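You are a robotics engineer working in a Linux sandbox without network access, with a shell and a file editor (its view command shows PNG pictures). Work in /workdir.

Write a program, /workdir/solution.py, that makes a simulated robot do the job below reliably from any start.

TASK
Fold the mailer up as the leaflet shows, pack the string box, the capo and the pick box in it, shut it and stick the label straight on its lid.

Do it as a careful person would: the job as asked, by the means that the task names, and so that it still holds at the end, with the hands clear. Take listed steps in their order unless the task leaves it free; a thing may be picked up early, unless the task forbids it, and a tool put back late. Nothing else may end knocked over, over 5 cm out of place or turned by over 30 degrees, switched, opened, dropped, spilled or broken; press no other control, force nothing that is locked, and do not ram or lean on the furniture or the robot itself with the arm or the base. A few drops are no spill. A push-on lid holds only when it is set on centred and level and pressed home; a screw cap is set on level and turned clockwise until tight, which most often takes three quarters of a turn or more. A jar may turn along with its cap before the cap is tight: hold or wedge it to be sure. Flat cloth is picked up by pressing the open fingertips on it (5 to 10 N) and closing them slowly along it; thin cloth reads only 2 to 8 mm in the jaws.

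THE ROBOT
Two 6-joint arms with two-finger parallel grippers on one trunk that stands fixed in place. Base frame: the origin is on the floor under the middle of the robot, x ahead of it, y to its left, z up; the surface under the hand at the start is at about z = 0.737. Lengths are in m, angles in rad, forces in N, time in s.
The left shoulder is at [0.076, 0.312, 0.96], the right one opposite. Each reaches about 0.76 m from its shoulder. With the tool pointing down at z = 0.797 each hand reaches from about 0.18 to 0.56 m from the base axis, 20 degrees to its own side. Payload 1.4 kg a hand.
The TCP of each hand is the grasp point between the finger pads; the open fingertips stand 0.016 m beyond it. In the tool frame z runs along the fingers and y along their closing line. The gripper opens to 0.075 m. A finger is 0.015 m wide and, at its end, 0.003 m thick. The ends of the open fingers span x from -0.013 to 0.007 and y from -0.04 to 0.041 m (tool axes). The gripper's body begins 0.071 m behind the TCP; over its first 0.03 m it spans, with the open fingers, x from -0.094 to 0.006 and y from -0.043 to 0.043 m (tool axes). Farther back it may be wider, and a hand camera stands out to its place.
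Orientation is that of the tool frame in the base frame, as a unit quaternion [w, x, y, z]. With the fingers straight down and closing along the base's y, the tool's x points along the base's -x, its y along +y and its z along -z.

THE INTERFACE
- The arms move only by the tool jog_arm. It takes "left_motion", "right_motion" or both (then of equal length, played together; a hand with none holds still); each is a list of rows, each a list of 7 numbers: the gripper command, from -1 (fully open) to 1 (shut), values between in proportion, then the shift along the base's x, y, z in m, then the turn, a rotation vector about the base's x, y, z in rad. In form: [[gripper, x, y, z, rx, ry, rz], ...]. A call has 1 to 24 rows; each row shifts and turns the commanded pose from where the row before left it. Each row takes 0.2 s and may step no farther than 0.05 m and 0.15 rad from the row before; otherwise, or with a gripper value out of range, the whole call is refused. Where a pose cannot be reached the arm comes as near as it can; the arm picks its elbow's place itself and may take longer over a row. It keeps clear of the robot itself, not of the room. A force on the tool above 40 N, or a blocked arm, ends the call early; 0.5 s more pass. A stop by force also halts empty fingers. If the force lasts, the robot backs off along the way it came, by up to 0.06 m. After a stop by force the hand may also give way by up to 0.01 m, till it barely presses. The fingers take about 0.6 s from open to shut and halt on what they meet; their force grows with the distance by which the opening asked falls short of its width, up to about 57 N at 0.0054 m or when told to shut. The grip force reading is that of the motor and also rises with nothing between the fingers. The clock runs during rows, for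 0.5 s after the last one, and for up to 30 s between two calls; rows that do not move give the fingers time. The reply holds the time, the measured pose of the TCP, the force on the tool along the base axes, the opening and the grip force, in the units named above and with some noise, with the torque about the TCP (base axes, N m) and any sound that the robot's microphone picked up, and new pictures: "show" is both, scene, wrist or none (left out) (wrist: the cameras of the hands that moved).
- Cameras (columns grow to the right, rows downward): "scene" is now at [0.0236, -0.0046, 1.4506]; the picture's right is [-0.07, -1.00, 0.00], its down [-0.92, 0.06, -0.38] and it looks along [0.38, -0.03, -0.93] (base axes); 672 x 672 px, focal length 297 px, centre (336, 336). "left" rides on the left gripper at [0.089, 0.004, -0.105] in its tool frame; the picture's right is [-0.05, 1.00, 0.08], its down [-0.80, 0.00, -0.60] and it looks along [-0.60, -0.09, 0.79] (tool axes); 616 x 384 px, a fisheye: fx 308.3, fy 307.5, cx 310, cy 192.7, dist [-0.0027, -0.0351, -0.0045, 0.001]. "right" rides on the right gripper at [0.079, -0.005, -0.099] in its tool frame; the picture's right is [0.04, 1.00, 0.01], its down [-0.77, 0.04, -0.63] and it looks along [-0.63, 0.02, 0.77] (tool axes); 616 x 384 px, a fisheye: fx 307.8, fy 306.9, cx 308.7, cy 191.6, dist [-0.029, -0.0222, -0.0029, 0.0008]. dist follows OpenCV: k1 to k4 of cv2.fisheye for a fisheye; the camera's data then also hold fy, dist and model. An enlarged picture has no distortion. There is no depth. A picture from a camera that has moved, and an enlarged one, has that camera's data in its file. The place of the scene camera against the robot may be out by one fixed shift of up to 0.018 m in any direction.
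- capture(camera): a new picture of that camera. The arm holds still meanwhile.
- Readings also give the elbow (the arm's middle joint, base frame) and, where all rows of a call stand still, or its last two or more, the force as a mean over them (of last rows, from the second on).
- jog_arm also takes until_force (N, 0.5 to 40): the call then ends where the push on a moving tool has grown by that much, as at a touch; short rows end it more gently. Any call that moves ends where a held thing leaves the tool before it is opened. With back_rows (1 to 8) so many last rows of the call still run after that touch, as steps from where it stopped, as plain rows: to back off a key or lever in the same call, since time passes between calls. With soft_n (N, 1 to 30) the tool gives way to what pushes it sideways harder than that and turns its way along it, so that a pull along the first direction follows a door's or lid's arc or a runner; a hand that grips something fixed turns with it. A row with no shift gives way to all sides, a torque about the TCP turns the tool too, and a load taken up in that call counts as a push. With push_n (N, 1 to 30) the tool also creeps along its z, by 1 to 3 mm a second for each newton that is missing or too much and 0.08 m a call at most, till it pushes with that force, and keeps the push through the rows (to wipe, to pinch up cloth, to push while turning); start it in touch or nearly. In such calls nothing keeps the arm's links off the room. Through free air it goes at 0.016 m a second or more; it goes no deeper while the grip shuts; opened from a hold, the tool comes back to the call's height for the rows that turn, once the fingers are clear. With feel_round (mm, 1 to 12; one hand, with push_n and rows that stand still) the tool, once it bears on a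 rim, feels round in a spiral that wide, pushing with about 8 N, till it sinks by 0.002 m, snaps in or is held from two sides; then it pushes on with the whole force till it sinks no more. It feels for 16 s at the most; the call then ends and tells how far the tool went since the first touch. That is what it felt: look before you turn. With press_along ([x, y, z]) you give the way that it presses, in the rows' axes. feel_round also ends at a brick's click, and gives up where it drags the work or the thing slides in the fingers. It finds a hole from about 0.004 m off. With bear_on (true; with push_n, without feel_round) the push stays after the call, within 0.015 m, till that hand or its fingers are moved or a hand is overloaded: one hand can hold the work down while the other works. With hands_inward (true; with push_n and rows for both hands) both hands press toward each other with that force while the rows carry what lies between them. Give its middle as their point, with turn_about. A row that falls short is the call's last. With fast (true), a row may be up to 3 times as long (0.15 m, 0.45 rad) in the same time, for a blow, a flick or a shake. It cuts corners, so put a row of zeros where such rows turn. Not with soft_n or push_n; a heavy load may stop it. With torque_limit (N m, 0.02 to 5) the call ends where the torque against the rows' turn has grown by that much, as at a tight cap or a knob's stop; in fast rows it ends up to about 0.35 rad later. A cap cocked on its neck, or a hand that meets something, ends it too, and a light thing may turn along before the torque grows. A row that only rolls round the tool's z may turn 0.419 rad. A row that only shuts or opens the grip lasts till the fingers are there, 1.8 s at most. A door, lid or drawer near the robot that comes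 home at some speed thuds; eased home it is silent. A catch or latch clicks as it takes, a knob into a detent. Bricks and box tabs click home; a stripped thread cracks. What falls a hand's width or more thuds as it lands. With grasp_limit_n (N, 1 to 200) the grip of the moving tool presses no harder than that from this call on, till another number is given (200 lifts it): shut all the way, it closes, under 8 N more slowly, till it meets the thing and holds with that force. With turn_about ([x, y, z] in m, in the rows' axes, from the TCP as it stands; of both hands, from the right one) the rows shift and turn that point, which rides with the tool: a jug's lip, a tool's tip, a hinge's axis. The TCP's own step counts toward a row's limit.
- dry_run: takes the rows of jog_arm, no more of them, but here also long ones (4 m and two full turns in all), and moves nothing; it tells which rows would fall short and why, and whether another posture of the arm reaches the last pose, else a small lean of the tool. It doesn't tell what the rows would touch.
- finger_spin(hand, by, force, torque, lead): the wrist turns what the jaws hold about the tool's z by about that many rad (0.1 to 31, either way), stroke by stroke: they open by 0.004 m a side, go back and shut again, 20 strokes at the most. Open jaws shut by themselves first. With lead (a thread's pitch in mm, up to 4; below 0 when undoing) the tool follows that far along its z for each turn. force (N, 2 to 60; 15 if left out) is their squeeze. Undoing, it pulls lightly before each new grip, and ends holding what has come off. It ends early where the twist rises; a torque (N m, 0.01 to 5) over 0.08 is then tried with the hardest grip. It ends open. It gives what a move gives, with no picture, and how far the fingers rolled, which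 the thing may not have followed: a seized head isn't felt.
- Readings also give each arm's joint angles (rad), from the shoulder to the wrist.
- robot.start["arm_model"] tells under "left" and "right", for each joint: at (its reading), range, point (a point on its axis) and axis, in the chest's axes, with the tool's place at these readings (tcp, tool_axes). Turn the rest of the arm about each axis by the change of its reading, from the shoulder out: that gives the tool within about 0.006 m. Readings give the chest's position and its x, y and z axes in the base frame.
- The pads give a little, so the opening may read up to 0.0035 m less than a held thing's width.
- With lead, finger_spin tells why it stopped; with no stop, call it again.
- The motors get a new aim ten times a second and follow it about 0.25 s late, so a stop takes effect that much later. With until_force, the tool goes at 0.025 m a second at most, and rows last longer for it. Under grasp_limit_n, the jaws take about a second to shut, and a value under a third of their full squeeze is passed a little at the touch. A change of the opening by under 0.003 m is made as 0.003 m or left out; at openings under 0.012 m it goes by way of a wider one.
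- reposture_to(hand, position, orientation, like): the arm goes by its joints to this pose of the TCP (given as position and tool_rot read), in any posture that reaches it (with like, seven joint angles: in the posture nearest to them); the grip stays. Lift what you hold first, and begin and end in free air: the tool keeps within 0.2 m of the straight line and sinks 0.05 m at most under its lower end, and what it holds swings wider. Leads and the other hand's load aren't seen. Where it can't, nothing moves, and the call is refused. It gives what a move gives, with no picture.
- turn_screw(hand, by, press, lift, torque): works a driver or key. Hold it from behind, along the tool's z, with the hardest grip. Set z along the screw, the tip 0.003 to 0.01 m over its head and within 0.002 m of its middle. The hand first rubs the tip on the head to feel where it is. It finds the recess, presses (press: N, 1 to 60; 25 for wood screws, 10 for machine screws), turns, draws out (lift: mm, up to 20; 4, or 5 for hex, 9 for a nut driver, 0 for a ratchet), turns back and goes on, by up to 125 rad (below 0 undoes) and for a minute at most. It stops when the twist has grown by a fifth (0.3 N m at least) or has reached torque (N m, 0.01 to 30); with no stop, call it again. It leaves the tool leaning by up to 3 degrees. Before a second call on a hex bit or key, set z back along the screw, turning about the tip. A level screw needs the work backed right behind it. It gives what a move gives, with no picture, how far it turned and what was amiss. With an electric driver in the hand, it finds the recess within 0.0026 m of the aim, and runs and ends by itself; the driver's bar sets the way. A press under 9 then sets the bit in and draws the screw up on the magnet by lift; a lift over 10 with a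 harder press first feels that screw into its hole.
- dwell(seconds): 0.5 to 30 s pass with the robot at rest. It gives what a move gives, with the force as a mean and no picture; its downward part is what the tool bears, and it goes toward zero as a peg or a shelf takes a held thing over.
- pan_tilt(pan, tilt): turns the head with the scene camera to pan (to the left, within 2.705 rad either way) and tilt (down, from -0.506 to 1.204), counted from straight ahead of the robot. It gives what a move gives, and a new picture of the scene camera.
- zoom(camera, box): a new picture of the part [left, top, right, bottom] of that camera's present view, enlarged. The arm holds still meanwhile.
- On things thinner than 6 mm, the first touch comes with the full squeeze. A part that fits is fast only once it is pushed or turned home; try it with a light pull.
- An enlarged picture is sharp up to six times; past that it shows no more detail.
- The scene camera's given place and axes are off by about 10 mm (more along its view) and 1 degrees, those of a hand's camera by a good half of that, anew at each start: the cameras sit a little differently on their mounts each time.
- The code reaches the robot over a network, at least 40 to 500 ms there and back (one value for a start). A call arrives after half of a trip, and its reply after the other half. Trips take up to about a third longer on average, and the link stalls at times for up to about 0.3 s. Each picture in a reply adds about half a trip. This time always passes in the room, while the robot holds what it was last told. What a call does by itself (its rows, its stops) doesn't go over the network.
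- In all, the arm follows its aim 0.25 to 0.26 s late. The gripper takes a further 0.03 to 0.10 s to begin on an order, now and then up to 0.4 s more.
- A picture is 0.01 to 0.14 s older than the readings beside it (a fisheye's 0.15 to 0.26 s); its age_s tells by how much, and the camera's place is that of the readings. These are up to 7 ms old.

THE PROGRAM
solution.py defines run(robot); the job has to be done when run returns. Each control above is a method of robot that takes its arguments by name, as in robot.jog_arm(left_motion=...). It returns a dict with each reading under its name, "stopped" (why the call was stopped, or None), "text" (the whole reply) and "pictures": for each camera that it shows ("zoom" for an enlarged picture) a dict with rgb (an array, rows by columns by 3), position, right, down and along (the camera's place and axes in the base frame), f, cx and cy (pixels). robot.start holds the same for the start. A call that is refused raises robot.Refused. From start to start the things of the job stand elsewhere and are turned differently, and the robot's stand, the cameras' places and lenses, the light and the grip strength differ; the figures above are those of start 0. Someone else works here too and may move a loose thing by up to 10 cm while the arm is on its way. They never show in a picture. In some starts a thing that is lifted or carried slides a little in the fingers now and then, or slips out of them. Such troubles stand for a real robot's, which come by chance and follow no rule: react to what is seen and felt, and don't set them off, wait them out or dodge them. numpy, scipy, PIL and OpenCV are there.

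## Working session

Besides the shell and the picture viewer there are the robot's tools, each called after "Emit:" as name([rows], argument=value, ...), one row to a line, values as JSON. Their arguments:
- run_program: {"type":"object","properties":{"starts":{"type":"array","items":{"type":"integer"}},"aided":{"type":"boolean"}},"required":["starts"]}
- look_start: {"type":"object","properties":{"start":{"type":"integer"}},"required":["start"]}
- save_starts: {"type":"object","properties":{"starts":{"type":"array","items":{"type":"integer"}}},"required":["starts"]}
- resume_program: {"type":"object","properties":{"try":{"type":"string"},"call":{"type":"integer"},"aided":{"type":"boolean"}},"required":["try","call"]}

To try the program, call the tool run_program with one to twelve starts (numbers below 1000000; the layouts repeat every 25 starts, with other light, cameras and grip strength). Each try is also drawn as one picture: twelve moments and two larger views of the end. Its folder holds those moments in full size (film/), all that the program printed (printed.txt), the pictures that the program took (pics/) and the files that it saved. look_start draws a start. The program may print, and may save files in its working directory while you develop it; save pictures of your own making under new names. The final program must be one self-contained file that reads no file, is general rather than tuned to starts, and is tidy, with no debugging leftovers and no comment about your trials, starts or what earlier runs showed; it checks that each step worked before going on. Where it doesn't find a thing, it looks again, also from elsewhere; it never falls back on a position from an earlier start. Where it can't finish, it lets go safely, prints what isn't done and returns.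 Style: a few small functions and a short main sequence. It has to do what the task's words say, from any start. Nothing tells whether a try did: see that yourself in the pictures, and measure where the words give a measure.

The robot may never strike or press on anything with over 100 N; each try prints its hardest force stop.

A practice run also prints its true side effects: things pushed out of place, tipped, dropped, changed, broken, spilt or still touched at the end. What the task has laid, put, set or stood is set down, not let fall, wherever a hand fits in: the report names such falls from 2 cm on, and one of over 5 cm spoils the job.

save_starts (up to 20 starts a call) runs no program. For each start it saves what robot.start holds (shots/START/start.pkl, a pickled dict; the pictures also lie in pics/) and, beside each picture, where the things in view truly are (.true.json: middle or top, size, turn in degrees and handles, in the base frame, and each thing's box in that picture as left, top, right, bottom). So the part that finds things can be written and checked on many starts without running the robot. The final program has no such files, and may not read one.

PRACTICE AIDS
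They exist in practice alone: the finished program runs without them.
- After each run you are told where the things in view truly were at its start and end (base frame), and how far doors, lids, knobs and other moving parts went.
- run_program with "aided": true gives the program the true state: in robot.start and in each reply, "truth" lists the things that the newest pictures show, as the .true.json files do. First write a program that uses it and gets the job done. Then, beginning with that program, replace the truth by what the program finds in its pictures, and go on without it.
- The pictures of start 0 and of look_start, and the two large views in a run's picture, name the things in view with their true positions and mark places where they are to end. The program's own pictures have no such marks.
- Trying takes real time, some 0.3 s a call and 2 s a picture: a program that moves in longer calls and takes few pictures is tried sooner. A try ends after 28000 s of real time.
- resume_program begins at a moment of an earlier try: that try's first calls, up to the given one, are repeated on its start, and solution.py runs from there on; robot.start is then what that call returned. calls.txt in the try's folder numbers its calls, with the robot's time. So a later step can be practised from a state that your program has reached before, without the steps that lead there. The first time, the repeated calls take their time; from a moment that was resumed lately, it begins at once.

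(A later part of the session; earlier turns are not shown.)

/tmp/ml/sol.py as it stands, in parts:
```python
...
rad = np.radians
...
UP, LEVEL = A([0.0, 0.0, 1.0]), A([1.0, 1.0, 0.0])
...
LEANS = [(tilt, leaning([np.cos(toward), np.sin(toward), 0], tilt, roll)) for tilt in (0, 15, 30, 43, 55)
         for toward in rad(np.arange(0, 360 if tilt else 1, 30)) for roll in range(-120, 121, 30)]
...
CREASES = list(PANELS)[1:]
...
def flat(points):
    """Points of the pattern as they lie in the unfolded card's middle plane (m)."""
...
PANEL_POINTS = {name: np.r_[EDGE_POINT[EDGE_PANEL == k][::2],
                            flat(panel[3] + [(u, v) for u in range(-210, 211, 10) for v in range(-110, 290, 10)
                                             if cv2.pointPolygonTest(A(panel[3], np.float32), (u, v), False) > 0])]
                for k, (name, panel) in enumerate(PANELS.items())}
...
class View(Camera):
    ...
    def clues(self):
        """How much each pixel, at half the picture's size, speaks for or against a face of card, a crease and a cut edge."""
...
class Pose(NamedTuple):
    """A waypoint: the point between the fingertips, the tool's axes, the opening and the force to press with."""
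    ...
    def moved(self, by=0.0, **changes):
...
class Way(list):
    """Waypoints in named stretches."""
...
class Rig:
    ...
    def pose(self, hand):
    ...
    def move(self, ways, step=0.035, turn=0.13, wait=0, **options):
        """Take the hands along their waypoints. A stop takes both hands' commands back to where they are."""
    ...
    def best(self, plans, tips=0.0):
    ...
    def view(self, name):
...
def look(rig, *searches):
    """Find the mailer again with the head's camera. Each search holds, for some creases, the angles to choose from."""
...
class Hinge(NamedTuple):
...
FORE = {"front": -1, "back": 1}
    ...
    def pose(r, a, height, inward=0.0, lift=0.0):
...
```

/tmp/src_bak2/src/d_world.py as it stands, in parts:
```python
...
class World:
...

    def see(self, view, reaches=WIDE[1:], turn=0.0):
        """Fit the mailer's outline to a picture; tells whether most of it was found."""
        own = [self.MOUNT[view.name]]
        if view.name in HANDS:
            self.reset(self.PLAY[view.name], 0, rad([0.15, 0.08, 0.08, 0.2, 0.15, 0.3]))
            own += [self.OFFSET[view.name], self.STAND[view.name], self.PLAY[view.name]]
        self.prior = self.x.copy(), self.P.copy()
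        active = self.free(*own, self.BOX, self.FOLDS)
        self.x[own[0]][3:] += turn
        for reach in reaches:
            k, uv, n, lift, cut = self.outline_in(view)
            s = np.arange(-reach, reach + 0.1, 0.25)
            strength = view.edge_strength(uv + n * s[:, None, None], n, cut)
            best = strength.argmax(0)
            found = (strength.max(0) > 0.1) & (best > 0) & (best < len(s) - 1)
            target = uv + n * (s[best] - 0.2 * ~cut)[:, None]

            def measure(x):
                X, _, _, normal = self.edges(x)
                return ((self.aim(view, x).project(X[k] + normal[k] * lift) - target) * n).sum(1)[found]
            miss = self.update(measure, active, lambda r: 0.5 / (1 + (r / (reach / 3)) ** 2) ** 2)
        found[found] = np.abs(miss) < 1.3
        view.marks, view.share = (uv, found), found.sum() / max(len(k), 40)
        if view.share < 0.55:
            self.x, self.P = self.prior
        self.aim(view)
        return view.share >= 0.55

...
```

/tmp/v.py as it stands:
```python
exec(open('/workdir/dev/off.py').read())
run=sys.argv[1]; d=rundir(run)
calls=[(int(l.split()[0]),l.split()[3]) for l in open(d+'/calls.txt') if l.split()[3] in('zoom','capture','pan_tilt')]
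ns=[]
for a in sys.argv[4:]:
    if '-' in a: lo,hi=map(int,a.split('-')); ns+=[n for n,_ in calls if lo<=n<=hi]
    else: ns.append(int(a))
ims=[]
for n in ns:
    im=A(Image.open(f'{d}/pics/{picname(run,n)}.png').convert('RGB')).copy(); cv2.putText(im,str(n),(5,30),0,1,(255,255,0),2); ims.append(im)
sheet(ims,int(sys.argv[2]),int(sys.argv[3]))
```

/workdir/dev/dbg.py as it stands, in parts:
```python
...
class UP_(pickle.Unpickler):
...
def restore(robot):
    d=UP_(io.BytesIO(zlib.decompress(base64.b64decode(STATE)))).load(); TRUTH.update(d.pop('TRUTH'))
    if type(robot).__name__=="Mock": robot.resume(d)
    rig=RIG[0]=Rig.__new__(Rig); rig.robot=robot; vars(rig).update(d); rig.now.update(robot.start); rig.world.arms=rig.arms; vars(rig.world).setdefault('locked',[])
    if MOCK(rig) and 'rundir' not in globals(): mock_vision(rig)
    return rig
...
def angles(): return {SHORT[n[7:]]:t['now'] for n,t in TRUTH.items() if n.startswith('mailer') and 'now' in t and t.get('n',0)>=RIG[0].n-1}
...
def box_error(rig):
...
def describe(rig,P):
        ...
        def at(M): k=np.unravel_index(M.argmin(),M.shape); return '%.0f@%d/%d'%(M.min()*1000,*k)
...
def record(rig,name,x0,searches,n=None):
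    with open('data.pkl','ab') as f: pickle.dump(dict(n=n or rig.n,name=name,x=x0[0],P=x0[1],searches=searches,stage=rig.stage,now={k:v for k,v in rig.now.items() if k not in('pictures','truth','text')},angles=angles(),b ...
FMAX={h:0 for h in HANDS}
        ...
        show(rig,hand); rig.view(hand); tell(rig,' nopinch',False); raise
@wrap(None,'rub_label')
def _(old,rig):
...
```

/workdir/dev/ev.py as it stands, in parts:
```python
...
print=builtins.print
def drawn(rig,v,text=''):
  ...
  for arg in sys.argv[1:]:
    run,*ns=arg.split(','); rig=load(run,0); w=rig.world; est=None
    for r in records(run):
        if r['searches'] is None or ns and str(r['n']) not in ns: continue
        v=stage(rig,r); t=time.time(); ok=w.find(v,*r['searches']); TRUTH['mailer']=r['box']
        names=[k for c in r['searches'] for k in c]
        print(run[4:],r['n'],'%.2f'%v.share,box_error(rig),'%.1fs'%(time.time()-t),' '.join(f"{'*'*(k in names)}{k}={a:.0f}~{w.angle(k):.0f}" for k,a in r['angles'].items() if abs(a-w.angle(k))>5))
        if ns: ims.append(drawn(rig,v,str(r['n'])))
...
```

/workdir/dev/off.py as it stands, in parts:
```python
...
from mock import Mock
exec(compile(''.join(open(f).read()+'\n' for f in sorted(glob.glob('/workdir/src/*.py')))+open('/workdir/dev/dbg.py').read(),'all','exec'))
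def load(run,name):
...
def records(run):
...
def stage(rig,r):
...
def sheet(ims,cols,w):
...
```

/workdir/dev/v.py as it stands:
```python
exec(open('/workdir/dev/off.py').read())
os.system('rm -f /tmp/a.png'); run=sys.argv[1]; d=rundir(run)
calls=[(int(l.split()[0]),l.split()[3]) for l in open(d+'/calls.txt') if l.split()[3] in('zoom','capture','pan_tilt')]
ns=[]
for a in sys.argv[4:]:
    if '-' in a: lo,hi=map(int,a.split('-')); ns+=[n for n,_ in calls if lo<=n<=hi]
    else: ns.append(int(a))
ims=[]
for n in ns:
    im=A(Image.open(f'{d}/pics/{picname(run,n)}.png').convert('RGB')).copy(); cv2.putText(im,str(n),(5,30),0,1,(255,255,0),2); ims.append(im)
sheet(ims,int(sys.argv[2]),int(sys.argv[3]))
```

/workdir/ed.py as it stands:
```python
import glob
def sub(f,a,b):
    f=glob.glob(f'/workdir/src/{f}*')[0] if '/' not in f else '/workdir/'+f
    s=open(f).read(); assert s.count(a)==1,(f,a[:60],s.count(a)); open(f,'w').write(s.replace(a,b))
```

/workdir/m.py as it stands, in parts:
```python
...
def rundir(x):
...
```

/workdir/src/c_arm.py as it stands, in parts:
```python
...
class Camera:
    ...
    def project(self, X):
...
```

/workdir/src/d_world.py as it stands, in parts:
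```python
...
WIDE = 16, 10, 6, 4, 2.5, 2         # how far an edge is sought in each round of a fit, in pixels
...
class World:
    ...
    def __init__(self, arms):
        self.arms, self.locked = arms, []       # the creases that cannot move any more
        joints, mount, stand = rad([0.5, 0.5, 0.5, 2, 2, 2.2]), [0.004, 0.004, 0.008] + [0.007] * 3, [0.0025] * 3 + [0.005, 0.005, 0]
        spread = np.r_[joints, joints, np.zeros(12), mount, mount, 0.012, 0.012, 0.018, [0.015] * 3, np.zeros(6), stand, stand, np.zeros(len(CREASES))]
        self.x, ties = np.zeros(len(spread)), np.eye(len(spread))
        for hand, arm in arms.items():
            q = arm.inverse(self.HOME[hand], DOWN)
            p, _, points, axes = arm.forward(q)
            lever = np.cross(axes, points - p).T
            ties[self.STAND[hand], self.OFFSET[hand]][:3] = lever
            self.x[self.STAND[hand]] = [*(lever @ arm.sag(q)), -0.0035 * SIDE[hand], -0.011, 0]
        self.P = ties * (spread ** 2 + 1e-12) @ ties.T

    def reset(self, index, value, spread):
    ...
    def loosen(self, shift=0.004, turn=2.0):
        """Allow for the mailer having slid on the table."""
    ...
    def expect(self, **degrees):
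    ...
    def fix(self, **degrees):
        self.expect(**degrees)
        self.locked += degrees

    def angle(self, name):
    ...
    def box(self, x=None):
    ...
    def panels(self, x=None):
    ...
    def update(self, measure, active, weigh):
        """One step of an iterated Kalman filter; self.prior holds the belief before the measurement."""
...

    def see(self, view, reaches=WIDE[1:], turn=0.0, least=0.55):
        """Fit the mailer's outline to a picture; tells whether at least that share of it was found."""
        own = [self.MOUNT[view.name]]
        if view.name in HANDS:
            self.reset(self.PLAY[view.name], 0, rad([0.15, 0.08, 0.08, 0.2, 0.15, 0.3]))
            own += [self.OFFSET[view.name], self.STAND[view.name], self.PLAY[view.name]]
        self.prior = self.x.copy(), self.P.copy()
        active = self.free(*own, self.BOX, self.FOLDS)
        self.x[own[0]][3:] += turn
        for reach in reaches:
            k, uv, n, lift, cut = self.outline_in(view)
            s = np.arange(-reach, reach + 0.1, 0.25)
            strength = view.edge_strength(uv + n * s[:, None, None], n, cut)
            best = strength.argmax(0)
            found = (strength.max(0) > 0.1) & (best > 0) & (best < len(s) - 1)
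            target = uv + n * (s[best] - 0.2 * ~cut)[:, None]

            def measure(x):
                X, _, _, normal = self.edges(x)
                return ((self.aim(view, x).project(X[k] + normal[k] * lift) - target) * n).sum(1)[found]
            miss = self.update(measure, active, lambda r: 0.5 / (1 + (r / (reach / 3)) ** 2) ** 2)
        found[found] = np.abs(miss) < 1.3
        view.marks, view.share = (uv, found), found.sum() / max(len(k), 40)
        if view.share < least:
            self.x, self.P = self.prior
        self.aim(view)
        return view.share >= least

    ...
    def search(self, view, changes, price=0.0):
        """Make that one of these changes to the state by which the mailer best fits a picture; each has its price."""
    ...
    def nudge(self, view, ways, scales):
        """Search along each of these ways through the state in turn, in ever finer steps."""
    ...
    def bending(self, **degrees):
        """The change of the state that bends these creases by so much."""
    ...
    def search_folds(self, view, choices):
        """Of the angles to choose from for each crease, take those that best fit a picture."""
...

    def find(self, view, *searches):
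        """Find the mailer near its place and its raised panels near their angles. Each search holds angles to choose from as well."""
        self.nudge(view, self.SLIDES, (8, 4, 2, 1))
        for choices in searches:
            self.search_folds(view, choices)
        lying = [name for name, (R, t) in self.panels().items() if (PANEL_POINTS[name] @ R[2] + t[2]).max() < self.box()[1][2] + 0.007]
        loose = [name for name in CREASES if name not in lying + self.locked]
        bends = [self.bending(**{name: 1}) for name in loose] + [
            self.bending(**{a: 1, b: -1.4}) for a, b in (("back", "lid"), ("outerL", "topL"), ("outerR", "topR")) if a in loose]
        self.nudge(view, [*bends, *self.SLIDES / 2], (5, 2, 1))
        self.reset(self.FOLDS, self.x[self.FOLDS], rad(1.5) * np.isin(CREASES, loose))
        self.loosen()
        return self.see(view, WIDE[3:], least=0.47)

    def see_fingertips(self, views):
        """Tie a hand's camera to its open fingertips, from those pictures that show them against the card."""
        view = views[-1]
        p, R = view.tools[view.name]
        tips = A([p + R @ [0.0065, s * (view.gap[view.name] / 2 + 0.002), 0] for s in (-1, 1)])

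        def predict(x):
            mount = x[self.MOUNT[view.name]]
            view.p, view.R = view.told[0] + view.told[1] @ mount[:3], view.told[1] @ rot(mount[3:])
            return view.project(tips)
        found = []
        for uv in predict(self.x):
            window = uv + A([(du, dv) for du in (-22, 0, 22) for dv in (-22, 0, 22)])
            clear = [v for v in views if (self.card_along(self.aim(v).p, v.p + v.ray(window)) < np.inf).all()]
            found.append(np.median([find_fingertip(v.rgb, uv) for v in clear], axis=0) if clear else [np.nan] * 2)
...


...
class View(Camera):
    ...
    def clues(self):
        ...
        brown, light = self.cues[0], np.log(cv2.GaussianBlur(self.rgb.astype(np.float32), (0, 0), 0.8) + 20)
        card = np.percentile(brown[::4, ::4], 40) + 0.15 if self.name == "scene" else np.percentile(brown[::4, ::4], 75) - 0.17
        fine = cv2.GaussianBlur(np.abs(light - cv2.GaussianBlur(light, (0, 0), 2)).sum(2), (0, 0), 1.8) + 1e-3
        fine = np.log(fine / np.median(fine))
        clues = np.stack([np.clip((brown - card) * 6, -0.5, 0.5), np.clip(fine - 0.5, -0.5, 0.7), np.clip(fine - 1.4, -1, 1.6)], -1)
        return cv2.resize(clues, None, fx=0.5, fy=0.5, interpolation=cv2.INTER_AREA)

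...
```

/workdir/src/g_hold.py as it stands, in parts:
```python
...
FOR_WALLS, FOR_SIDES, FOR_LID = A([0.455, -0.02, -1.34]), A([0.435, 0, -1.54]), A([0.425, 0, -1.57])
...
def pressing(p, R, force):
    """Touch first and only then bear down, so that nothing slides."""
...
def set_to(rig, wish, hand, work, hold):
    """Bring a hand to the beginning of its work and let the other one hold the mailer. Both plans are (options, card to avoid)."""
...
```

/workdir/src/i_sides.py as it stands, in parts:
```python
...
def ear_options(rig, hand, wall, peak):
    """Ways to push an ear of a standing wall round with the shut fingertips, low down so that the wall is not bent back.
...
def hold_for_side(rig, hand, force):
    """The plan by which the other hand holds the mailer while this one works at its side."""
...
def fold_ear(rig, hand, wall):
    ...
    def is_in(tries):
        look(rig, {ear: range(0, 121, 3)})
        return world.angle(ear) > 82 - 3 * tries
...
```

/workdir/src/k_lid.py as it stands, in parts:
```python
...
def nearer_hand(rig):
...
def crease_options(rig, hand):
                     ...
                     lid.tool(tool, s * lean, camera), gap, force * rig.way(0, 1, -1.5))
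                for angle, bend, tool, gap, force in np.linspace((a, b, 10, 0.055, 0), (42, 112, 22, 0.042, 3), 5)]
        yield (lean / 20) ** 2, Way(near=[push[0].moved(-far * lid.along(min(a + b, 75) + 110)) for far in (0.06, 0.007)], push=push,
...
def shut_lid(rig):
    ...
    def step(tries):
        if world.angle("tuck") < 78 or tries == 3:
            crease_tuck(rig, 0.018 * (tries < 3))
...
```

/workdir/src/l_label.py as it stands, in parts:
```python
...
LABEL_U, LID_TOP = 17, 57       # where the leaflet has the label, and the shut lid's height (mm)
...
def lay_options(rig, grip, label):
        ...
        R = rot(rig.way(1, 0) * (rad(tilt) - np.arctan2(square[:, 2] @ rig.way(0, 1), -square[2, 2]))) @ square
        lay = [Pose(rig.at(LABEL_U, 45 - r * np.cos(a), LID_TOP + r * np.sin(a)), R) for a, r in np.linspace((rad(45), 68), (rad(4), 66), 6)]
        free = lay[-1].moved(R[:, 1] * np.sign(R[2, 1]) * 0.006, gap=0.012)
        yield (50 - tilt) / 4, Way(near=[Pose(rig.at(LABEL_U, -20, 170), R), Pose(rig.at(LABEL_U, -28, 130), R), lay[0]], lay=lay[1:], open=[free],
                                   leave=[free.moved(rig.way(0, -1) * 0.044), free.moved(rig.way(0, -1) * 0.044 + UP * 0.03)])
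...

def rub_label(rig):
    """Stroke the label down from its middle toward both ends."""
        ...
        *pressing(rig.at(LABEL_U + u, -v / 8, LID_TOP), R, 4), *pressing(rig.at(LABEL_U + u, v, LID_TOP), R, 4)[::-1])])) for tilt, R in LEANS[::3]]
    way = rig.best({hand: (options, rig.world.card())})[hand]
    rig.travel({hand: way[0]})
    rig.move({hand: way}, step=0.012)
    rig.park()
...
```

```bash
cd /workdir; cat runs/106_start3/trace.txt | sed 's/  */ /g; s/ F \[[^]]*\]//' | cut -c1-150
```

```text
690 - shutting the lid 0 t=1183
690 plan 0 0s l[ 40 69 259] t14@-147 c@-2 | r[83 99 69] t44@9 c@-86
698 see left 0.35 n 113 [0. 0. 0.] err [ 0 1 -1]
702 lid=10 tuck=46 l at [ 40 45 199] e [ 0 -3 -1] trim [ 1 2 -3] gap 52.0
703 lid=14 tuck=47 l at [ 40 35 194] e [-1 -3 -2] trim [ 0 0 -5] gap 52.0
704 lid=17 tuck=52 l at [ 40 24 188] e [ 0 -2 -1] trim [ 0 -1 -6] gap 52.0
705 lid=20 tuck=62 l at [ 40 14 179] e [ 0 0 -2] trim [ 0 -2 -7] gap 49.0
706 lid=25 tuck=70 l at [ 40 4 168] e [ 0 1 -1] trim [ 0 -1 -8] gap 49.0
707 lid=30 tuck=81 l at [ 40 -5 156] e [ 0 3 -1] trim [ 0 1 -9] gap 45.0
708 lid=40 tuck=85 l at [ 41 -16 137] e [-1 7 5] trim [-1 7 -5] gap 42.2
709 lid=43 tuck=94 l at [ 39 -17 128] e [-3 5 1] trim [-3 11 -4] gap 42.2
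710 lid=45 tuck=99 l at [ 38 -16 123] e [-3 4 1] trim [-5 14 -3] gap 42.2
711 ! stopped in row 4 (left hand): the held thing left the tool; the commanded pose is now the []
713 peak (0.394 0.146 -95) err [-5 7 -2] back=91 fearR=90 front=90 innerR=96 lid=42 outerR=90 topR=83 tuck=132 wingL=87 wingR=87
714 done F6/14 (0.394 0.146 -95) err [-2 6 -1] bearL=90 lid=22 tuck=77
718 see scene 0.62 n 354 [3.4 0.3 0.5] err [-1 1 1]
718 look (0.393 0.141 -94) err [-1 1 1] innerL=88~96 outerL=90 topL=92~84
718 - shutting the lid 1 t=1221
718 plan 4 0s l[-45 19 208] t35@166 c@7
723 lid=27 tuck=94 l at [ 2 6 145] e [-2 2 -2] trim [ 3 2 -1] gap 42.0
724 lid=35 tuck=102 l at [ 2 -2 134] e [-2 1 -1] trim [ 1 3 -2] gap 39.0
725 lid=42 tuck=106 l at [ 2 -10 124] e [-2 -1 -1] trim [-1 3 -2] gap 39.0
726 lid=48 tuck=107 l at [ 1 -17 114] e [-1 -3 -1] trim [-2 1 -4] gap 39.0
727 lid=52 tuck=107 l at [ 1 -23 106] e [-1 -3 -1] trim [-3 -2 -5] gap 39.2
728 lid=53 tuck=106 l at [ 0 -25 105] e [ 0 -3 -1] trim [-3 -4 -6] gap 39.2
730 lid=61 tuck=119 l at [ 0 -28 95] e [ 0 1 -2] trim [-3 -3 -7] gap 27.7
731 lid=69 tuck=118 l at [ 0 -31 82] e [0 0 0] trim [-3 -3 -8] gap 27.8
732 lid=72 tuck=103 l at [ 0 -34 74] e [ 0 -2 -2] trim [-3 -5 -9] gap 36.2
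733 lid=75 tuck=100 l at [ -1 -36 74] e [ 1 -3 0] trim [-2 -7 -8] gap 35.9
734 lid=76 tuck=100 l at [ -1 -38 74] e [ 1 -3 1] trim [ -1 -10 -8] gap 35.9
735 lid=77 tuck=100 l at [ -3 -47 71] e [3 1 4] trim [ 1 -9 -5] gap 60.0
736 lid=81 tuck=97 l at [ -1 -52 72] e [ 1 -4 1] trim [ 2 -12 -4] gap 60.0
737 lid=87 tuck=93 l at [ 0 -54 62] e [ 0 -2 -2] trim [ 2 -14 -6] gap 60.0
738 peak (0.393 0.141 -94) err [-5 8 0] lid=91 tuck=89 wingR=89
739 done F6/2 (0.393 0.141 -94) err [-5 7 0] 
741 see scene 0.49 n 341 [-0.1 -0.9 -0.2] err [0 0 0]
741 look (0.398 0.134 -94) err [0 0 0] innerL=88~96 topL=92~84 tuck=89~110 wingL=88~66
742 see scene 0.68 n 336 [-0.5 -0.4 -0.6] err [-1 0 0]
742 look (0.397 0.134 -94) err [-1 0 0] innerL=88~96 topL=92~84
745 - sticking the label on 0 t=1252
745 best 0 r[277 125 100] t55@-77 c@13
745 MOVE to (0.427 0.064 -92) crowd [0. 0. 0. 0. 0.]
745 best 8 l[-64 -26 76] t0@-180 c@-86 | r[47 21 76] t15@-26 c@-116
753 done F10/12 (0.427 0.064 -92) err [-8 14 1] 
757 look (0.434 0.050 -93) err [-1 1 0] 
757 MOVE to (0.430 -0.000 -90) crowd [0. 0. 0. 0. 0.]
757 best 8 l[-62 -21 76] t0@-180 c@-87 | r[49 25 76] t15@-27 c@-117
765 done F11/14 (0.430 -0.000 -90) err [-1 8 1] 
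769 look (0.430 -0.007 -91) err [-1 1 0] 
769 plan 5 3s r[ 17 -20 170] t50@-90 c@-0 | l[17 25 75] t55@154 c@-161
780 see scene 0.63 n 352 [-1.1 0. 0.3] err [-1 1 0]
780 best 9 r[ 17 -20 170] t50@-90 c@-0 | l[17 25 75] t55@-179 c@-107
793 done F7/3 (0.430 -0.007 -91) err [-1 2 0] 
797 see scene 0.68 n 342 [-1.3 -0.1 -0.2] err [-1 1 0]
797 look (0.430 -0.008 -91) err [-1 1 0] 
799 label seen (array([16.7, 13.1, 57. ]), np.float64(-0.4)) true (array([16.8, 12.3, 56. ]), 1.0)
799 best 0 l[17 5 75] t15@-179 c@150
808 label seen (array([22.7, 42.8, 57. ]), np.float64(-2.3)) true (array([16.2, 12.7, 55. ]), 0.0)
808 END ok t=1373 real 296 cpu 8
```

```bash
cd /workdir; python3 dev/v.py 106_start3 4 400 770-780 799 808
```

```text
(no output)
```

View /tmp/a.png

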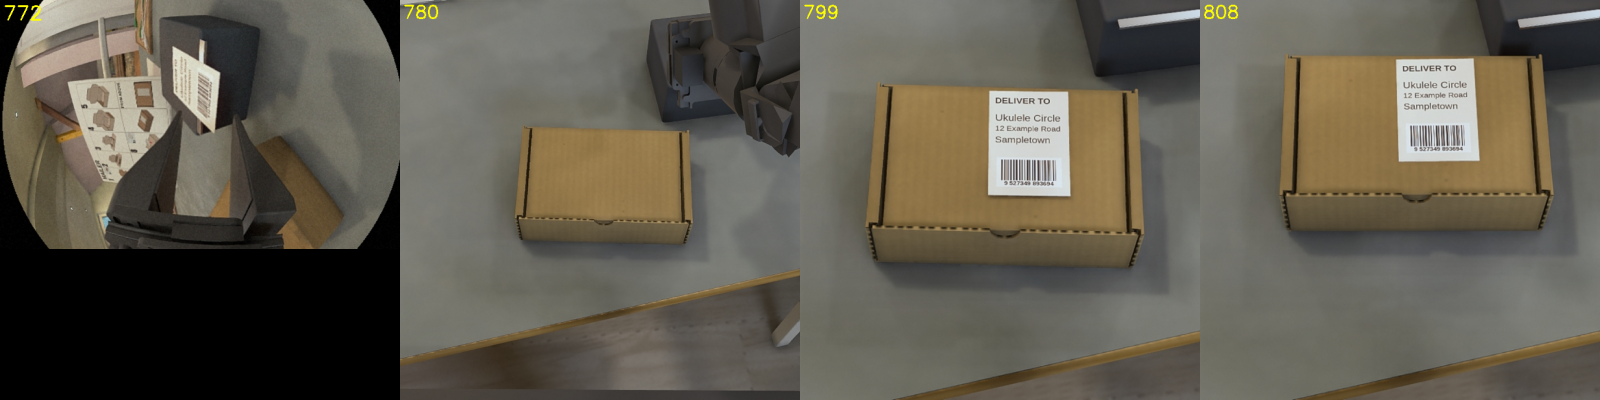

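```bash
cd /workdir; python3 - <<'E'
from ed import sub
sub('l_',"np.linspace((rad(45), 68), (rad(4), 66), 6)]","np.linspace((rad(92 - tilt), 77), (rad(4), 73), 6)]")
sub('l_',"45 - r * np.cos(a)","46 - r * np.cos(a)")
sub('l_',"near=[Pose(rig.at(LABEL_U, -20, 170), R), Pose(rig.at(LABEL_U, -28, 130), R), lay[0]], lay=lay[1:]","near=[lay[0].moved(UP * h) for h in (0.07, 0.015)], lay=lay")
s=open('src/l_label.py').read()
a=s.index('def rub_label'); b=s.index('    way = rig.best({hand: (options')
s=s[:a]+'''def press_label(rig):
    """Press the label down all over, from the end that stuck first."""
    hand = nearer_hand(rig)
    options = [((tilt / 25) ** 2, Way(presses=[press[k] for v, u in product((38, 19, 0, -19, -38), (-17, 17))
                                               for press in [pressing(rig.at(LABEL_U + u, v, LID_TOP), R, 5)] for k in (0, 1, 2, 1, 0)]))
               for tilt, R in LEANS[::3]]
'''+s[b:].replace('rub_label','press_label').replace("rig.move({hand: way}, step=0.012)","rig.move({hand: way}, step=0.007)")
open('src/l_label.py','w').write(s)
sub('dev/dbg.py',"'rub_label'","'press_label'")
sub('k_',"(42, 112, 22, 0.042, 3)","(41, 120, 22, 0.042, 3.5)")
sub('k_','world.angle("tuck") < 78','world.angle("tuck") < 70')
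sub('d_',"self.arms, self.locked = arms, []       # the creases that cannot move any more","self.arms, self.locked = arms, {}       # the angles of the creases that cannot move any more")
sub('d_',"self.locked += degrees","self.locked.update(degrees)")
s=open('src/d_world.py').read()
a=s.index('    def find(self'); b=s.index('    def see_fingertips')
s=s[:a]+'''    def raised(self):
        return [name for name, (R, t) in self.panels().items() if (PANEL_POINTS[name] @ R[2] + t[2]).max() > self.box()[1][2] + 0.007]

    def find(self, view, *searches):
        """Find the mailer near its place and its raised panels near their angles. Each search holds angles to choose from as well."""
        self.expect(**self.locked)
        start, found = self.x, []
        for folds_first in (False, True)[:1 + bool(searches)]:
            for choices in searches * folds_first:
                self.search_folds(view, choices)
            self.nudge(view, self.SLIDES, (8, 4, 2, 1))
            for choices in searches:
                self.search_folds(view, choices)
            loose = [name for name in self.raised() if name not in self.locked]
            bends = [self.bending(**{name: 1}) for name in loose] + [
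                self.bending(**{a: 1, b: -1.4}) for a, b in (("back", "lid"), ("outerL", "topL"), ("outerR", "topR")) if a in loose]
            self.nudge(view, [*bends, *self.SLIDES / 2], (5, 14, 4, 2, 1))
            found, self.x = found + [self.x - start], start
        self.search(view, found)
        self.reset(self.FOLDS, self.x[self.FOLDS], rad(1.5) * np.isin(CREASES, self.raised()))
        self.loosen()
        return self.see(view, WIDE[3:])

'''+s[b:]
s=s.replace("turn=0.0, least=0.55):","turn=0.0):").replace("tells whether at least that share of it was found","tells whether most of it was found").replace("view.share < least","view.share < 0.55").replace("view.share >= least","view.share >= 0.55")
open('src/d_world.py','w').write(s)
sub('i_',"look(rig, {ear: range(0, 121, 3)})","look(rig, {ear: range(-30, 121, 3)})")
sub('dev/dbg.py',"vars(rig.world).setdefault('locked',[])\n","rig.world.locked={k:rig.world.angle(k)+(k in('front','back') and isinstance(rig.world.locked,list)) for k in rig.world.locked}\n")
sub('dev/dbg.py',"after=rig.world.x.copy())","after=rig.world.x.copy(),locked=dict(rig.world.locked))")
sub('dev/ev.py',"v=stage(rig,r); t=","""v=stage(rig,r); w.locked=r.get('locked') or {k:w.angle(k)+(k in FORE) for k in CREASES if r['stage'] and any(abs(w.angle(k)-a)<1e-3 for a in(88,90,84,96)) and not any(k in c for c in r['searches']) and (k in FORE or w.angle('outer'+k[-1] if k[-1] in'LR' else 'lid')>80) and not any('outer'+k[-1] in c for c in r['searches'])}
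        r['searches']=[{k:range(-30,121,3) if 'ear' in k and max(a)>100 else a for k,a in c.items()} for c in r['searches']]; t=""")
sub('dev/ev.py',"rig=load(run,0)","rig=load(run,min(int(f.split('_')[-1][:-4]) for f in glob.glob(rundir(run)+'/mark_*')))")
sub('dev/ev.py',"if abs(a-w.angle(k))>5))","if abs(a-w.angle(k))>6 and k not in w.locked))")
E
cat > evall <<'E'
#!/bin/sh
(python3 dev/ev.py 102_start0 102_start1 102_start2 102_start3 102_start16 > /tmp/e1.txt 2>&1 & python3 dev/ev.py 102_start9 102_start12 102_start13 103_start3 104_start3 105_start3 106_start3 > /tmp/e2.txt 2>&1; wait); cat /tmp/e1.txt /tmp/e2.txt > /tmp/e0.txt
sed 's/  */ /g; s/ [0-9.]*s / /; s/start//; s/err \[ *-\?[012] *-\?[012] *-\?[01]\]//' /tmp/e0.txt | awk '$3<0.62 || /~/ || /err/' | cut -c1-100 | awk '{printf "%s| ", $0} NR%3==0 {print ""}'
E
chmod +x evall; time ./evall
```

```text
0 255 0.21 err [ 8 -3 2] | 0 294 0.55  | 0 298 0.52  | 
0 302 0.51  | 0 306 0.49  | 0 310 0.48  | 
1 309 0.71  wingR=0~-7| 1 324 0.71  wingR=0~-8| 1 370 0.75  tuck=0~7| 
1 387 0.71  tuck=0~7| 1 395 0.54  fearR=-14~93| 1 410 0.52  fearR=-14~90| 
1 436 0.54  tuck=-1~-7 fearR=-14~92| 1 490 0.54  fearR=-14~91| 1 546 0.55  fearR=-14~90| 
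1 588 0.56  fearR=-14~90| 1 632 0.57  wingR=-0~-7 fearR=-14~90| 1 674 0.60  fearR=-14~89| 
1 701 0.58  tuck=-1~-7 wingR=-0~-8 fearR=-14~91| 2 401 0.78  innerL=21~-0 *topL=75~93| 2 428 0.74  innerL=43~3 *topL=58~91| 
2 471 0.75  innerL=59~96 *topL=52~19 fearL=88~80| 2 491 0.76  innerL=59~90 topL=52~26 fearL=88~95| 2 536 0.72  innerL=50~96 *topL=42~3| 
2 559 0.64  innerL=79~100 *topL=98~77| 2 576 0.69  innerL=79~100 *topL=98~79| 3 294 0.72  wingR=0~-6| 
3 309 0.74  tuck=0~-15| 3 326 0.75  wingR=0~-7 tuck=0~-18| 3 346 0.80  tuck=0~-6| 
3 448 0.76  fearR=94~87 topR=69~61| 3 486 0.80  fearR=90~99 *topR=82~73 bearR=90~98| 3 590 0.77  tuck=0~-6| 
3 609 0.69 err [0 4 0] | 3 627 0.73  tuck=-0~-7| 3 642 0.75  topL=92~84| 
3 658 0.75  topL=92~54 bearL=90~144| 3 674 0.81  innerL=88~58 topL=92~84 bearL=90~148| 3 690 0.82  innerL=88~96 topL=92~48 bearL=90~142| 
3 736 0.82  innerL=88~98 topL=92~83| 3 778 0.79  innerL=88~96 topL=92~85 *tuck=93~86| 16 402 0.73  fearL=90~81| 
16 430 0.80  fearL=90~81| 16 459 0.83  topL=87~81 fearL=90~81| 16 486 0.54  | 
16 515 0.56 err [0 3 0] | 16 517 0.59  | 16 535 0.61  | 
9 443 0.86  *topL=78~84| 9 531 0.76  wingR=16~8| 9 561 0.72  *topR=73~66 *outerR=26~32 wingR=17~3| 
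9 590 0.80  fearR=90~83 *topR=84~94 wingR=16~8| 9 592 0.81  wingR=16~8| 9 616 0.80  wingR=16~9| 
9 618 0.80  wingR=16~9| 12 533 0.05 err [59 89 19] TILT 73 | 13 381 0.77  innerL=2~-5| 
13 403 0.81  innerL=35~-4 fearL=95~82 *topL=62~93| 13 430 0.78  innerL=62~1 fearL=89~80 *topL=52~103| 13 669 0.74  wingL=44~51| 
 ~~~^^^^^^^^^^^^^^^^^^^^^^^^^^^^^^^^^^^^^^^^^^^^^^^^^^^^^^^^^^^^^^^^^^^^^^| 
real	3m10.860s
user	5m35.751s
sys	0m0.802s
```

```bash
cd /workdir; tail -3 /tmp/e2.txt | cut -c1-200; ./tr 102_start0 195 260; python3 dev/ev.py 102_start0,255 102_start16,486 102_start13,430 102_start3,609 104_start3,732 105_start3,735 | cut -c1-80
```

```text
    run,*ns=arg.split(','); rig=load(run,min(int(f.split('_')[-1][:-4]) for f in glob.glob(rundir(run)+'/mark_*'))); w=rig.world; est=None
                                         ~~~^^^^^^^^^^^^^^^^^^^^^^^^^^^^^^^^^^^^^^^^^^^^^^^^^^^^^^^^^^^^^^^^^^^^^^
ValueError: min() iterable argument is empty
199 done F12/12 err [-4 -5 1] 
217 prised bearL=49
221 peak back=53 bearL=55
225 done F4/15 back=19 bearL=9
229 - back wall 1
240 peak err [ 3 0 -1] lid=6 wingL=4
241 done F3/14 err [ 3 0 -1] back=53 wingL=2
245 - left front ear in 0
245 MOVE to (0.450 -0.040 -106) 
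251 no room
251 left front ear in: the left hand cannot reach [0.523, 0.072, 0.74]
253 done F15/11 err [-14 7 24] 
258 - left front ear in 1
258 MOVE to (0.510 -0.020 -82) 
start0 255 0.21 err [ 8 -3  2] 1.3s 
start16 486 0.54 err [ 0  2 -1] 3.3s 
start13 430 0.78 err [0 0 1] 3.2s innerL=62~1 fearL=89~80 *topL=52~103
start3 609 0.69 err [0 4 0] 2.1s 
start3 732 0.11 err [14  5 -8] 1.7s innerL=88~96 topL=92~84 bearL=90~48 *lid=18~
start3 735 0.93 err [-1  0  0] 1.7s innerL=88~96 topL=92~46 wingL=88~64 *tuck=10
```

View /tmp/a.png

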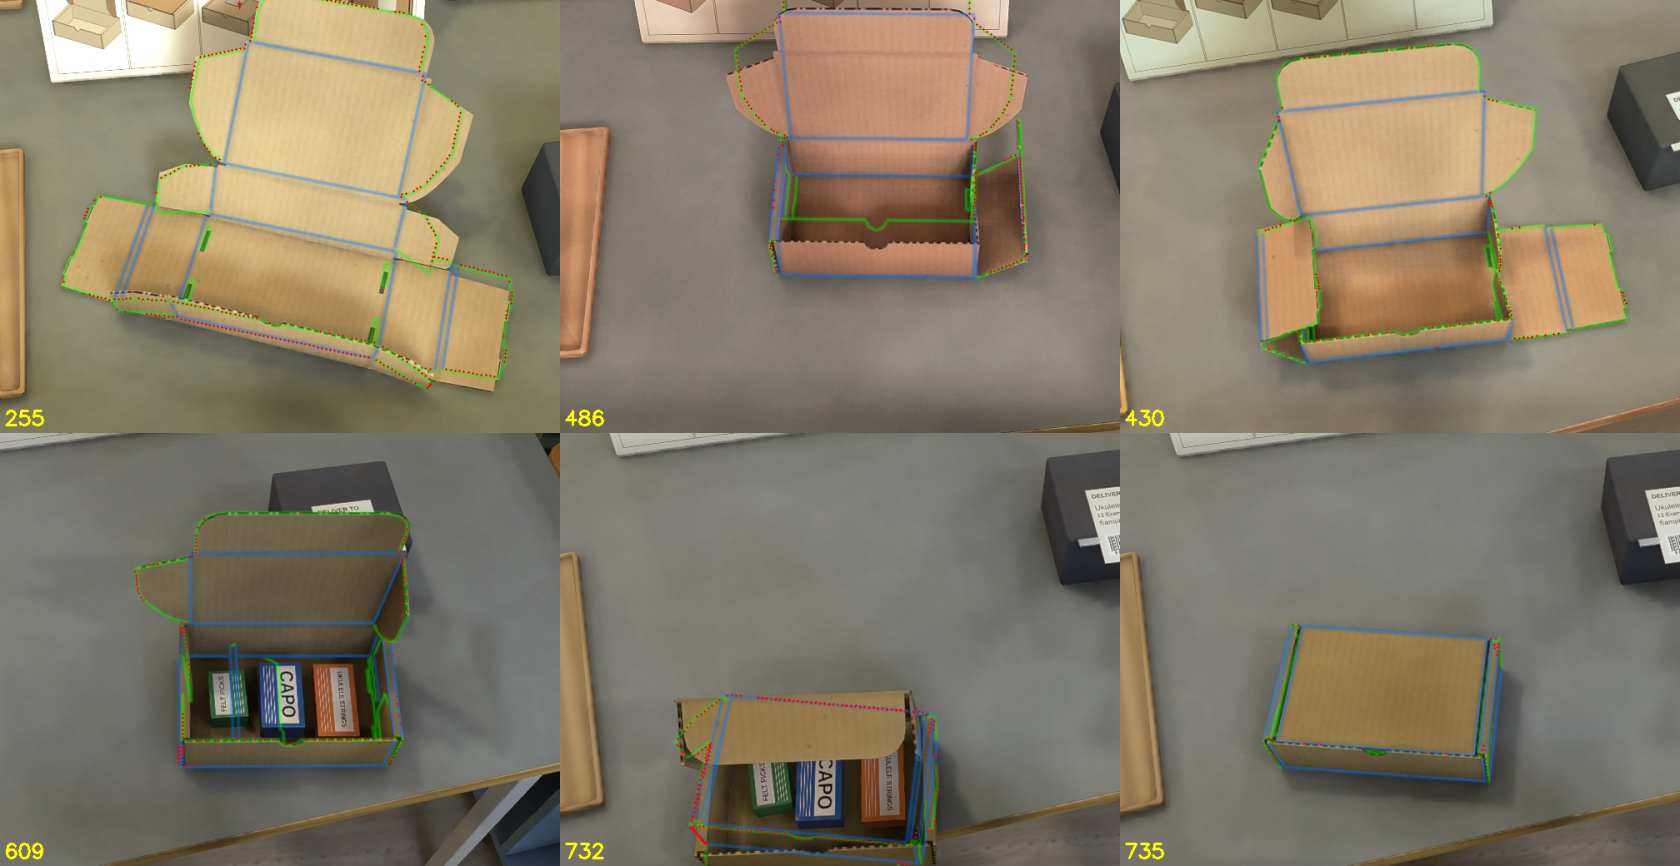

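```bash
cd /workdir; python3 - <<'E'
from ed import sub
sub('d_',"(5, 14, 4, 2, 1)","(5, 2, 1)")
E
cat > /tmp/t.py <<'E'
__name__='x'
exec(open('/workdir/dev/ev.py').read())
rig=load('102_start0',229); w=rig.world; ims=[]
for r in records('102_start0'):
    if r['n'] in(245,):
        v=stage(rig,r); b=w.angle('back'); w.find(v,*r['searches']); print(r['n'],b,w.angle('back'),w.angle('lid'),v.share,np.degrees(r['after'][w.FOLDS][:3]))
        ims+=[drawn(rig,v),cv2.resize(np.uint8(np.clip(v.clues*[250,200,90]+128,0,255)),None,fx=2,fy=2)[70:590]]
sheet(ims,2,480)
E
python3 /tmp/t.py
```

```text
245 55.0 120.23042464934613 2.008166083050751 0.6777777777777778 [ 85.6 120.2   2. ]
```

View /tmp/a.png

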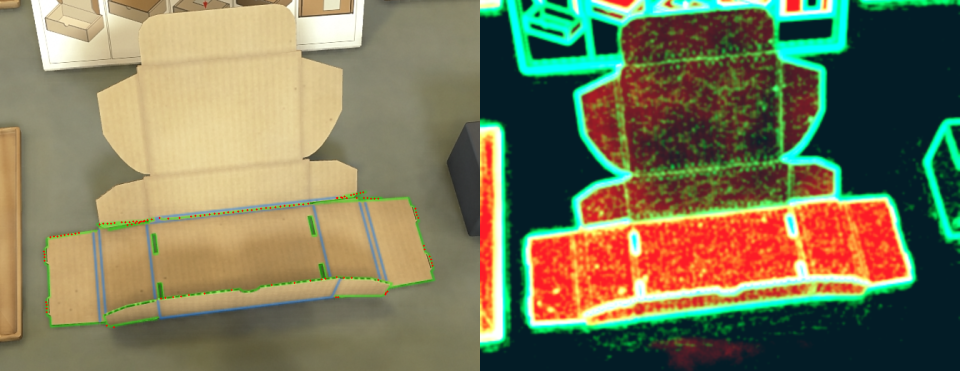

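```bash
cd /workdir; python3 - <<'E'
from ed import sub
sub('d_','''        card = np.percentile(brown[::4, ::4], 40) + 0.15 if self.name == "scene" else np.percentile(brown[::4, ::4], 75) - 0.17
''','''        glare = np.exp(2 * np.clip(light[..., 0] - np.median(light[..., 0]) - 0.25, 0, 0.5))      # it bleaches the card
        card = (brown - np.percentile(brown, 40)) * glare - 0.15
''')
sub('d_',"np.clip((brown - card) * 6, -0.5, 0.5)","np.clip(card * 6, -0.5, 0.5)")
sub('dev/ev.py',"rig=load(run,min(int(f.split('_')[-1][:-4]) for f in glob.glob(rundir(run)+'/mark_*')))","rig=load('102_start3',0) if not glob.glob(rundir(run)+'/mark_*') else load(run,min(int(f.split('_')[-1][:-4]) for f in glob.glob(rundir(run)+'/mark_*')))")
E
cat > /tmp/t.py <<'E'
__name__='x'
exec(open('/workdir/dev/ev.py').read())
ims=[]
for s in (0,1,2,3,9,12,13,16):
    run=f'102_start{s}'; rig=load(run,0); w=rig.world
    r=[r for r in records(run) if r['searches'] and abs(np.degrees(r['x'][w.FOLDS][1])-55)<.1][0]
    v=stage(rig,r); w.find(v,*r['searches']); print(s,'%.0f %.2f'%(w.angle('back'),v.share),end=' | ')
    ims+=[np.uint8(np.clip(v.clues[...,0]*250+128,0,255))]
sheet(ims,4,220)
E
python3 /tmp/t.py
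```

```text
0 56 0.67 | 1 54 0.77 | 2 46 0.82 | 3 53 0.94 | 9 54 0.88 | 12 51 0.67 | 13 55 0.80 | 16 54 0.71 | 
```

View /tmp/a.png

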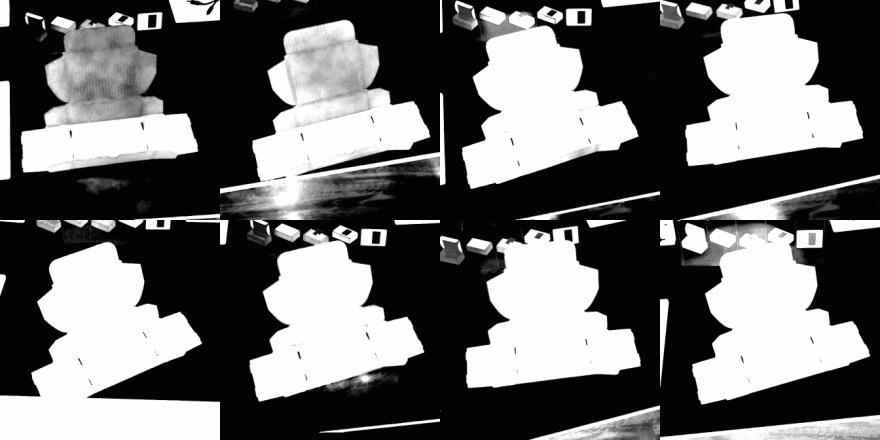

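```bash
cd /workdir; cat > /tmp/t.py <<'E'
__name__='x'
exec(open('/workdir/dev/ev.py').read())
for s in (0,1,2,3,9,12,13,16):
    run=f'102_start{s}'; rig=load(run,0); w=rig.world
    r=[r for r in records(run) if r['searches'] and abs(np.degrees(r['x'][w.FOLDS][1])-55)<.1][0]
    v=stage(rig,r); im=cv2.blur(v.rgb,(9,9)); P=w.panels()
    def c(X): u=np.clip(v.project(X).astype(int),0,671); return im[u[1],u[0]].astype(int)
    g=im.astype(int).min(2); k=np.unravel_index(np.argsort(g,None)[-6000],g.shape)
    print(s,'lid',c(P['lid'][0]@flat([(0,190)])[0]+P['lid'][1]),'side',c(rig.at(180,20)),'floor',c(rig.at(0,-30)),'table',np.median(im.reshape(-1,3),0).astype(int),'shadow',c(rig.at(0,-80)),'leaflet',im[k])
E
python3 /tmp/t.py
```

```text
0 lid [228 207 150] side [201 167 111] floor [153 123  76] table [147 137 104] shadow [81 79 67] leaflet [255 255 255]
1 lid [153 124  95] side [156 119  81] floor [119  89  58] table [119 100  83] shadow [109  89  58] leaflet [219 199 180]
2 lid [164 125  90] side [155 111  70] floor [140  97  54] table [128 105  87] shadow [96 74 55] leaflet [199 181 174]
3 lid [138 120  85] side [146 123  80] floor [116  95  55] table [119 114  86] shadow [66 67 66] leaflet [184 184 175]
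9 lid [170 136  99] side [181 145 102] floor [140 107  71] table [110 107  91] shadow [67 67 58] leaflet [172 170 151]
12 lid [215 171 123] side [179 135  93] floor [123  89  54] table [123 103  81] shadow [52 45 30] leaflet [222 203 184]
13 lid [216 181 134] side [207 156 108] floor [163 119  79] table [153 143 118] shadow [98 98 91] leaflet [215 225 202]
16 lid [205 152 121] side [176 125  97] floor [114  77  56] table [135 121 104] shadow [123 114 104] leaflet [234 213 197]
```

```bash
cd /workdir; python3 - <<'E'
from ed import sub
sub('d_',"np.median(light[..., 0]) - 0.25, 0, 0.5))","np.percentile(light[..., 0], 35) - 0.2, 0, 0.4))")
sub('d_',"* glare - 0.15","* glare - 0.14")
E
grep -h 'plan' runs/102_start{1,2,9,12,13,16}/trace.txt | head -0; for s in 2 9 12 13 16; do echo == $s; grep -A12 'back ear in 0' runs/102_start$s/trace.txt | grep 'plan\|peak' | sed 's/  */ /g; s/([^)]*)//' | cut -c1-150| head -4; done
```

```text
== 2
273 plan 0 0s l[-160 98 58] t32@180 c@-125 | r[58 -4 21] t43@-50 c@-88
283 peak  err [-31 19 10] bearL=5 fearL=115 front=92
288 plan 1 0s l[-142 91 58] t24@-120 c@-57 | r[58 -4 21] t30@-69 c@-103
297 peak  err [-7 5 3] back=73 bearL=155
== 9
332 plan 1 0s l[-143 94 65] t16@-160 c@-57 | r[40 -4 21] t43@-57 c@-95
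342 peak  err [-11 1 4] back=77 bearL=146 front=80
347 plan 0 0s r[ 125 -122 63] t8@-60 c@-113 | l[-40 -4 21] t30@-113 c@-113
357 peak  err [-2 2 0] fearR=168
== 12
291 plan 0 0s l[-142 99 56] t24@-140 c@-26 | r[40 -4 21] t30@-54 c@-117
301 peak  err [-1 0 0] back=75 bearL=169
306 plan 0 0s r[ 113 -130 63] t8@20 c@-124 | l[-40 -4 21] t30@-84 c@-84
315 peak  err [-1 0 0] fearR=169
== 13
236 plan 0 0s l[-145 97 66] t16@-180 c@-59 | r[40 -4 21] t30@-68 c@-101
246 peak  err [-12 10 8] back=80 bearL=32 front=85 wingL=58
251 plan 0 1s l[-162 56 60] t32@-120 c@-65 | r[40 -4 21] t30@-60 c@-123
262 peak  err [0 1 1] back=69 bearL=169 front=70 wingL=64
== 16
262 plan 1 0s l[-142 98 62] t16@-160 c@-59 | r[40 -4 21] t30@-69 c@-102
272 peak  err [-15 10 9] back=81 bearL=33 fearL=110 wingL=9
277 plan 1 0s l[-186 64 47] t48@-140 c@-124 | r[40 -4 21] t30@-59 c@-149
287 peak  err [1 0 0] back=74 bearL=172 wingL=11
```

```bash
cd /workdir; cat > dev/x42.py <<'E'
def run(robot):
    rig=restore(robot); world=rig.world; hand=LEFT; ear='bearL'
    way = set_to(rig, FOR_SIDES, hand, (ear_options(rig, hand, 'back', 170), world.card([ear])), hold_for_side(rig, hand, 16))
    print(world.angle('back'),world.angle(ear))
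    for k,p in enumerate(way.push):
        rig.move({hand:[p]},step=.015)
        if 0<k<7: rig.view(hand)
        a=angles(); print(describe(rig,p),'e',((rig.goal[hand].p-rig.pose(hand)[0])@world.box()[0]*1000).round(),a.get('bearL'),a.get('back'),a.get('wingL'),box_error(rig))
E
./mk.py x42 102_start13 236
```

```text
resume 102_start13 call 236
```

Emit:
resume_program(try="102_start13", call=236, aided=true)

```text
start 13: the program ran to its end; ended at 471 s after 31 calls; force stops 0; side effects: pa mailer is still touched; picture: runs/107_start13/film.png
truly, at the start (base frame, m): mailer middle [0.399, 0.083, 0.751], turned -89.0 degrees; string box middle [0.335, 0.376, 0.764], turned -79.0 degrees; mailer inside top [0.403, 0.083, 0.753], turned -89.0 degrees; capo middle [0.419, 0.398, 0.765], turned -76.0 degrees; pick box middle [0.491, 0.401, 0.765], turned -145.0 degrees; label middle [0.572, -0.274, 0.825], turned -74.0 degrees; mailer right front ear middle [0.313, -0.04, 0.751], turned to -0.0 degrees (shut 90.0, open 0.0); mailer left inner wall middle [0.397, 0.27, 0.751], turned to 0.0 degrees (shut 90.0, open 0.0); mailer left wall top middle [0.398, 0.24, 0.751], turned to 0.0 degrees (shut 90.0, open 0.0); mailer front wall middle [0.31, 0.082, 0.751], turned to 0.0 degrees (shut 90.0, open 0.0); mailer left front ear middle [0.31, 0.204, 0.751], turned to -0.0 degrees (shut 90.0, open 0.0); mailer left outer wall middle [0.398, 0.209, 0.751], turned to 0.0 degrees (shut 90.0, open 0.0); spares tray middle [0.419, 0.398, 0.755], turned -76.0 degrees; mailer right outer wall middle [0.4, -0.043, 0.751], turned to 0.0 degrees (shut 90.0, open 0.0); mailer right wall top middle [0.401, -0.074, 0.751], turned to 0.0 degrees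 (shut 90.0, open 0.0); mailer right inner wall middle [0.401, -0.104, 0.751], turned to 0.0 degrees (shut 90.0, open 0.0)
truly, at the end (base frame, m): mailer middle [0.459, 0.015, 0.751], turned -90.0 degrees; string box middle [0.335, 0.376, 0.764], turned -79.0 degrees; mailer inside top [0.463, 0.015, 0.753], turned -90.0 degrees; capo middle [0.419, 0.398, 0.765], turned -76.0 degrees; pick box middle [0.491, 0.401, 0.765], turned -145.0 degrees; label middle [0.572, -0.274, 0.825], turned -74.0 degrees; mailer left back ear middle [0.512, 0.133, 0.78], turned to 31.7 degrees (shut 90.0, open 0.0); mailer left outer wall middle [0.46, 0.141, 0.751], turned to 0.0 degrees (shut 90.0, open 0.0); mailer left front ear middle [0.422, 0.107, 0.78], turned to 95.9 degrees (shut 90.0, open 0.0); mailer front wall middle [0.394, 0.015, 0.778], turned to 83.1 degrees (shut 90.0, open 0.0); mailer back wall middle [0.526, 0.015, 0.778], turned to 78.8 degrees (shut 90.0, open 0.0); mailer right outer wall middle [0.459, -0.111, 0.751], turned to 0.2 degrees (shut 90.0, open 0.0); mailer left wall top middle [0.46, 0.172, 0.751], turned to 1.2 degrees (shut 90.0, open 0.0); mailer right front ear middle [0.389, -0.107, 0.777], turned to -10.7 degrees (shut 90.0, open 0.0); mailer left lid wing middle [0.526, 0.112, 0.869], turned to 58.5 degrees (shut 90.0, open 0.0); mailer right back ear middle [0.528, -0.107, 0.776], turned to -6.4 degrees (shut 90.0, open 0.0)
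truly, parts that move: mailer right front ear turns from 90 (shut) to 0 (open) degrees: -0 at the start, -24.5 to -0 on the way, -10.7 at the end; mailer left inner wall turns from 90 (shut) to 0 (open) degrees: 0 at the start, 0 to 1.4 on the way, 1.3 at the end; mailer left wall top turns from 90 (shut) to 0 (open) degrees: 0 at the start, 0 to 1.3 on the way, 1.2 at the end; mailer front wall turns from 90 (shut) to 0 (open) degrees: 0 at the start, 0 to 145 on the way, 83.1 at the end; mailer left front ear turns from 90 (shut) to 0 (open) degrees: -0 at the start, -25.5 to 167 on the way, 95.9 at the end; mailer left outer wall turns from 90 (shut) to 0 (open) degrees: 0 at the start, -1.6 to 0 on the way, 0 at the end; mailer right outer wall turns from 90 (shut) to 0 (open) degrees: 0 at the start, 0 to 0.3 on the way, 0.2 at the end; mailer right wall top turns from 90 (shut) to 0 (open) degrees: 0 at the start, -0.3 to 0.2 on the way, -0.3 at the end
```

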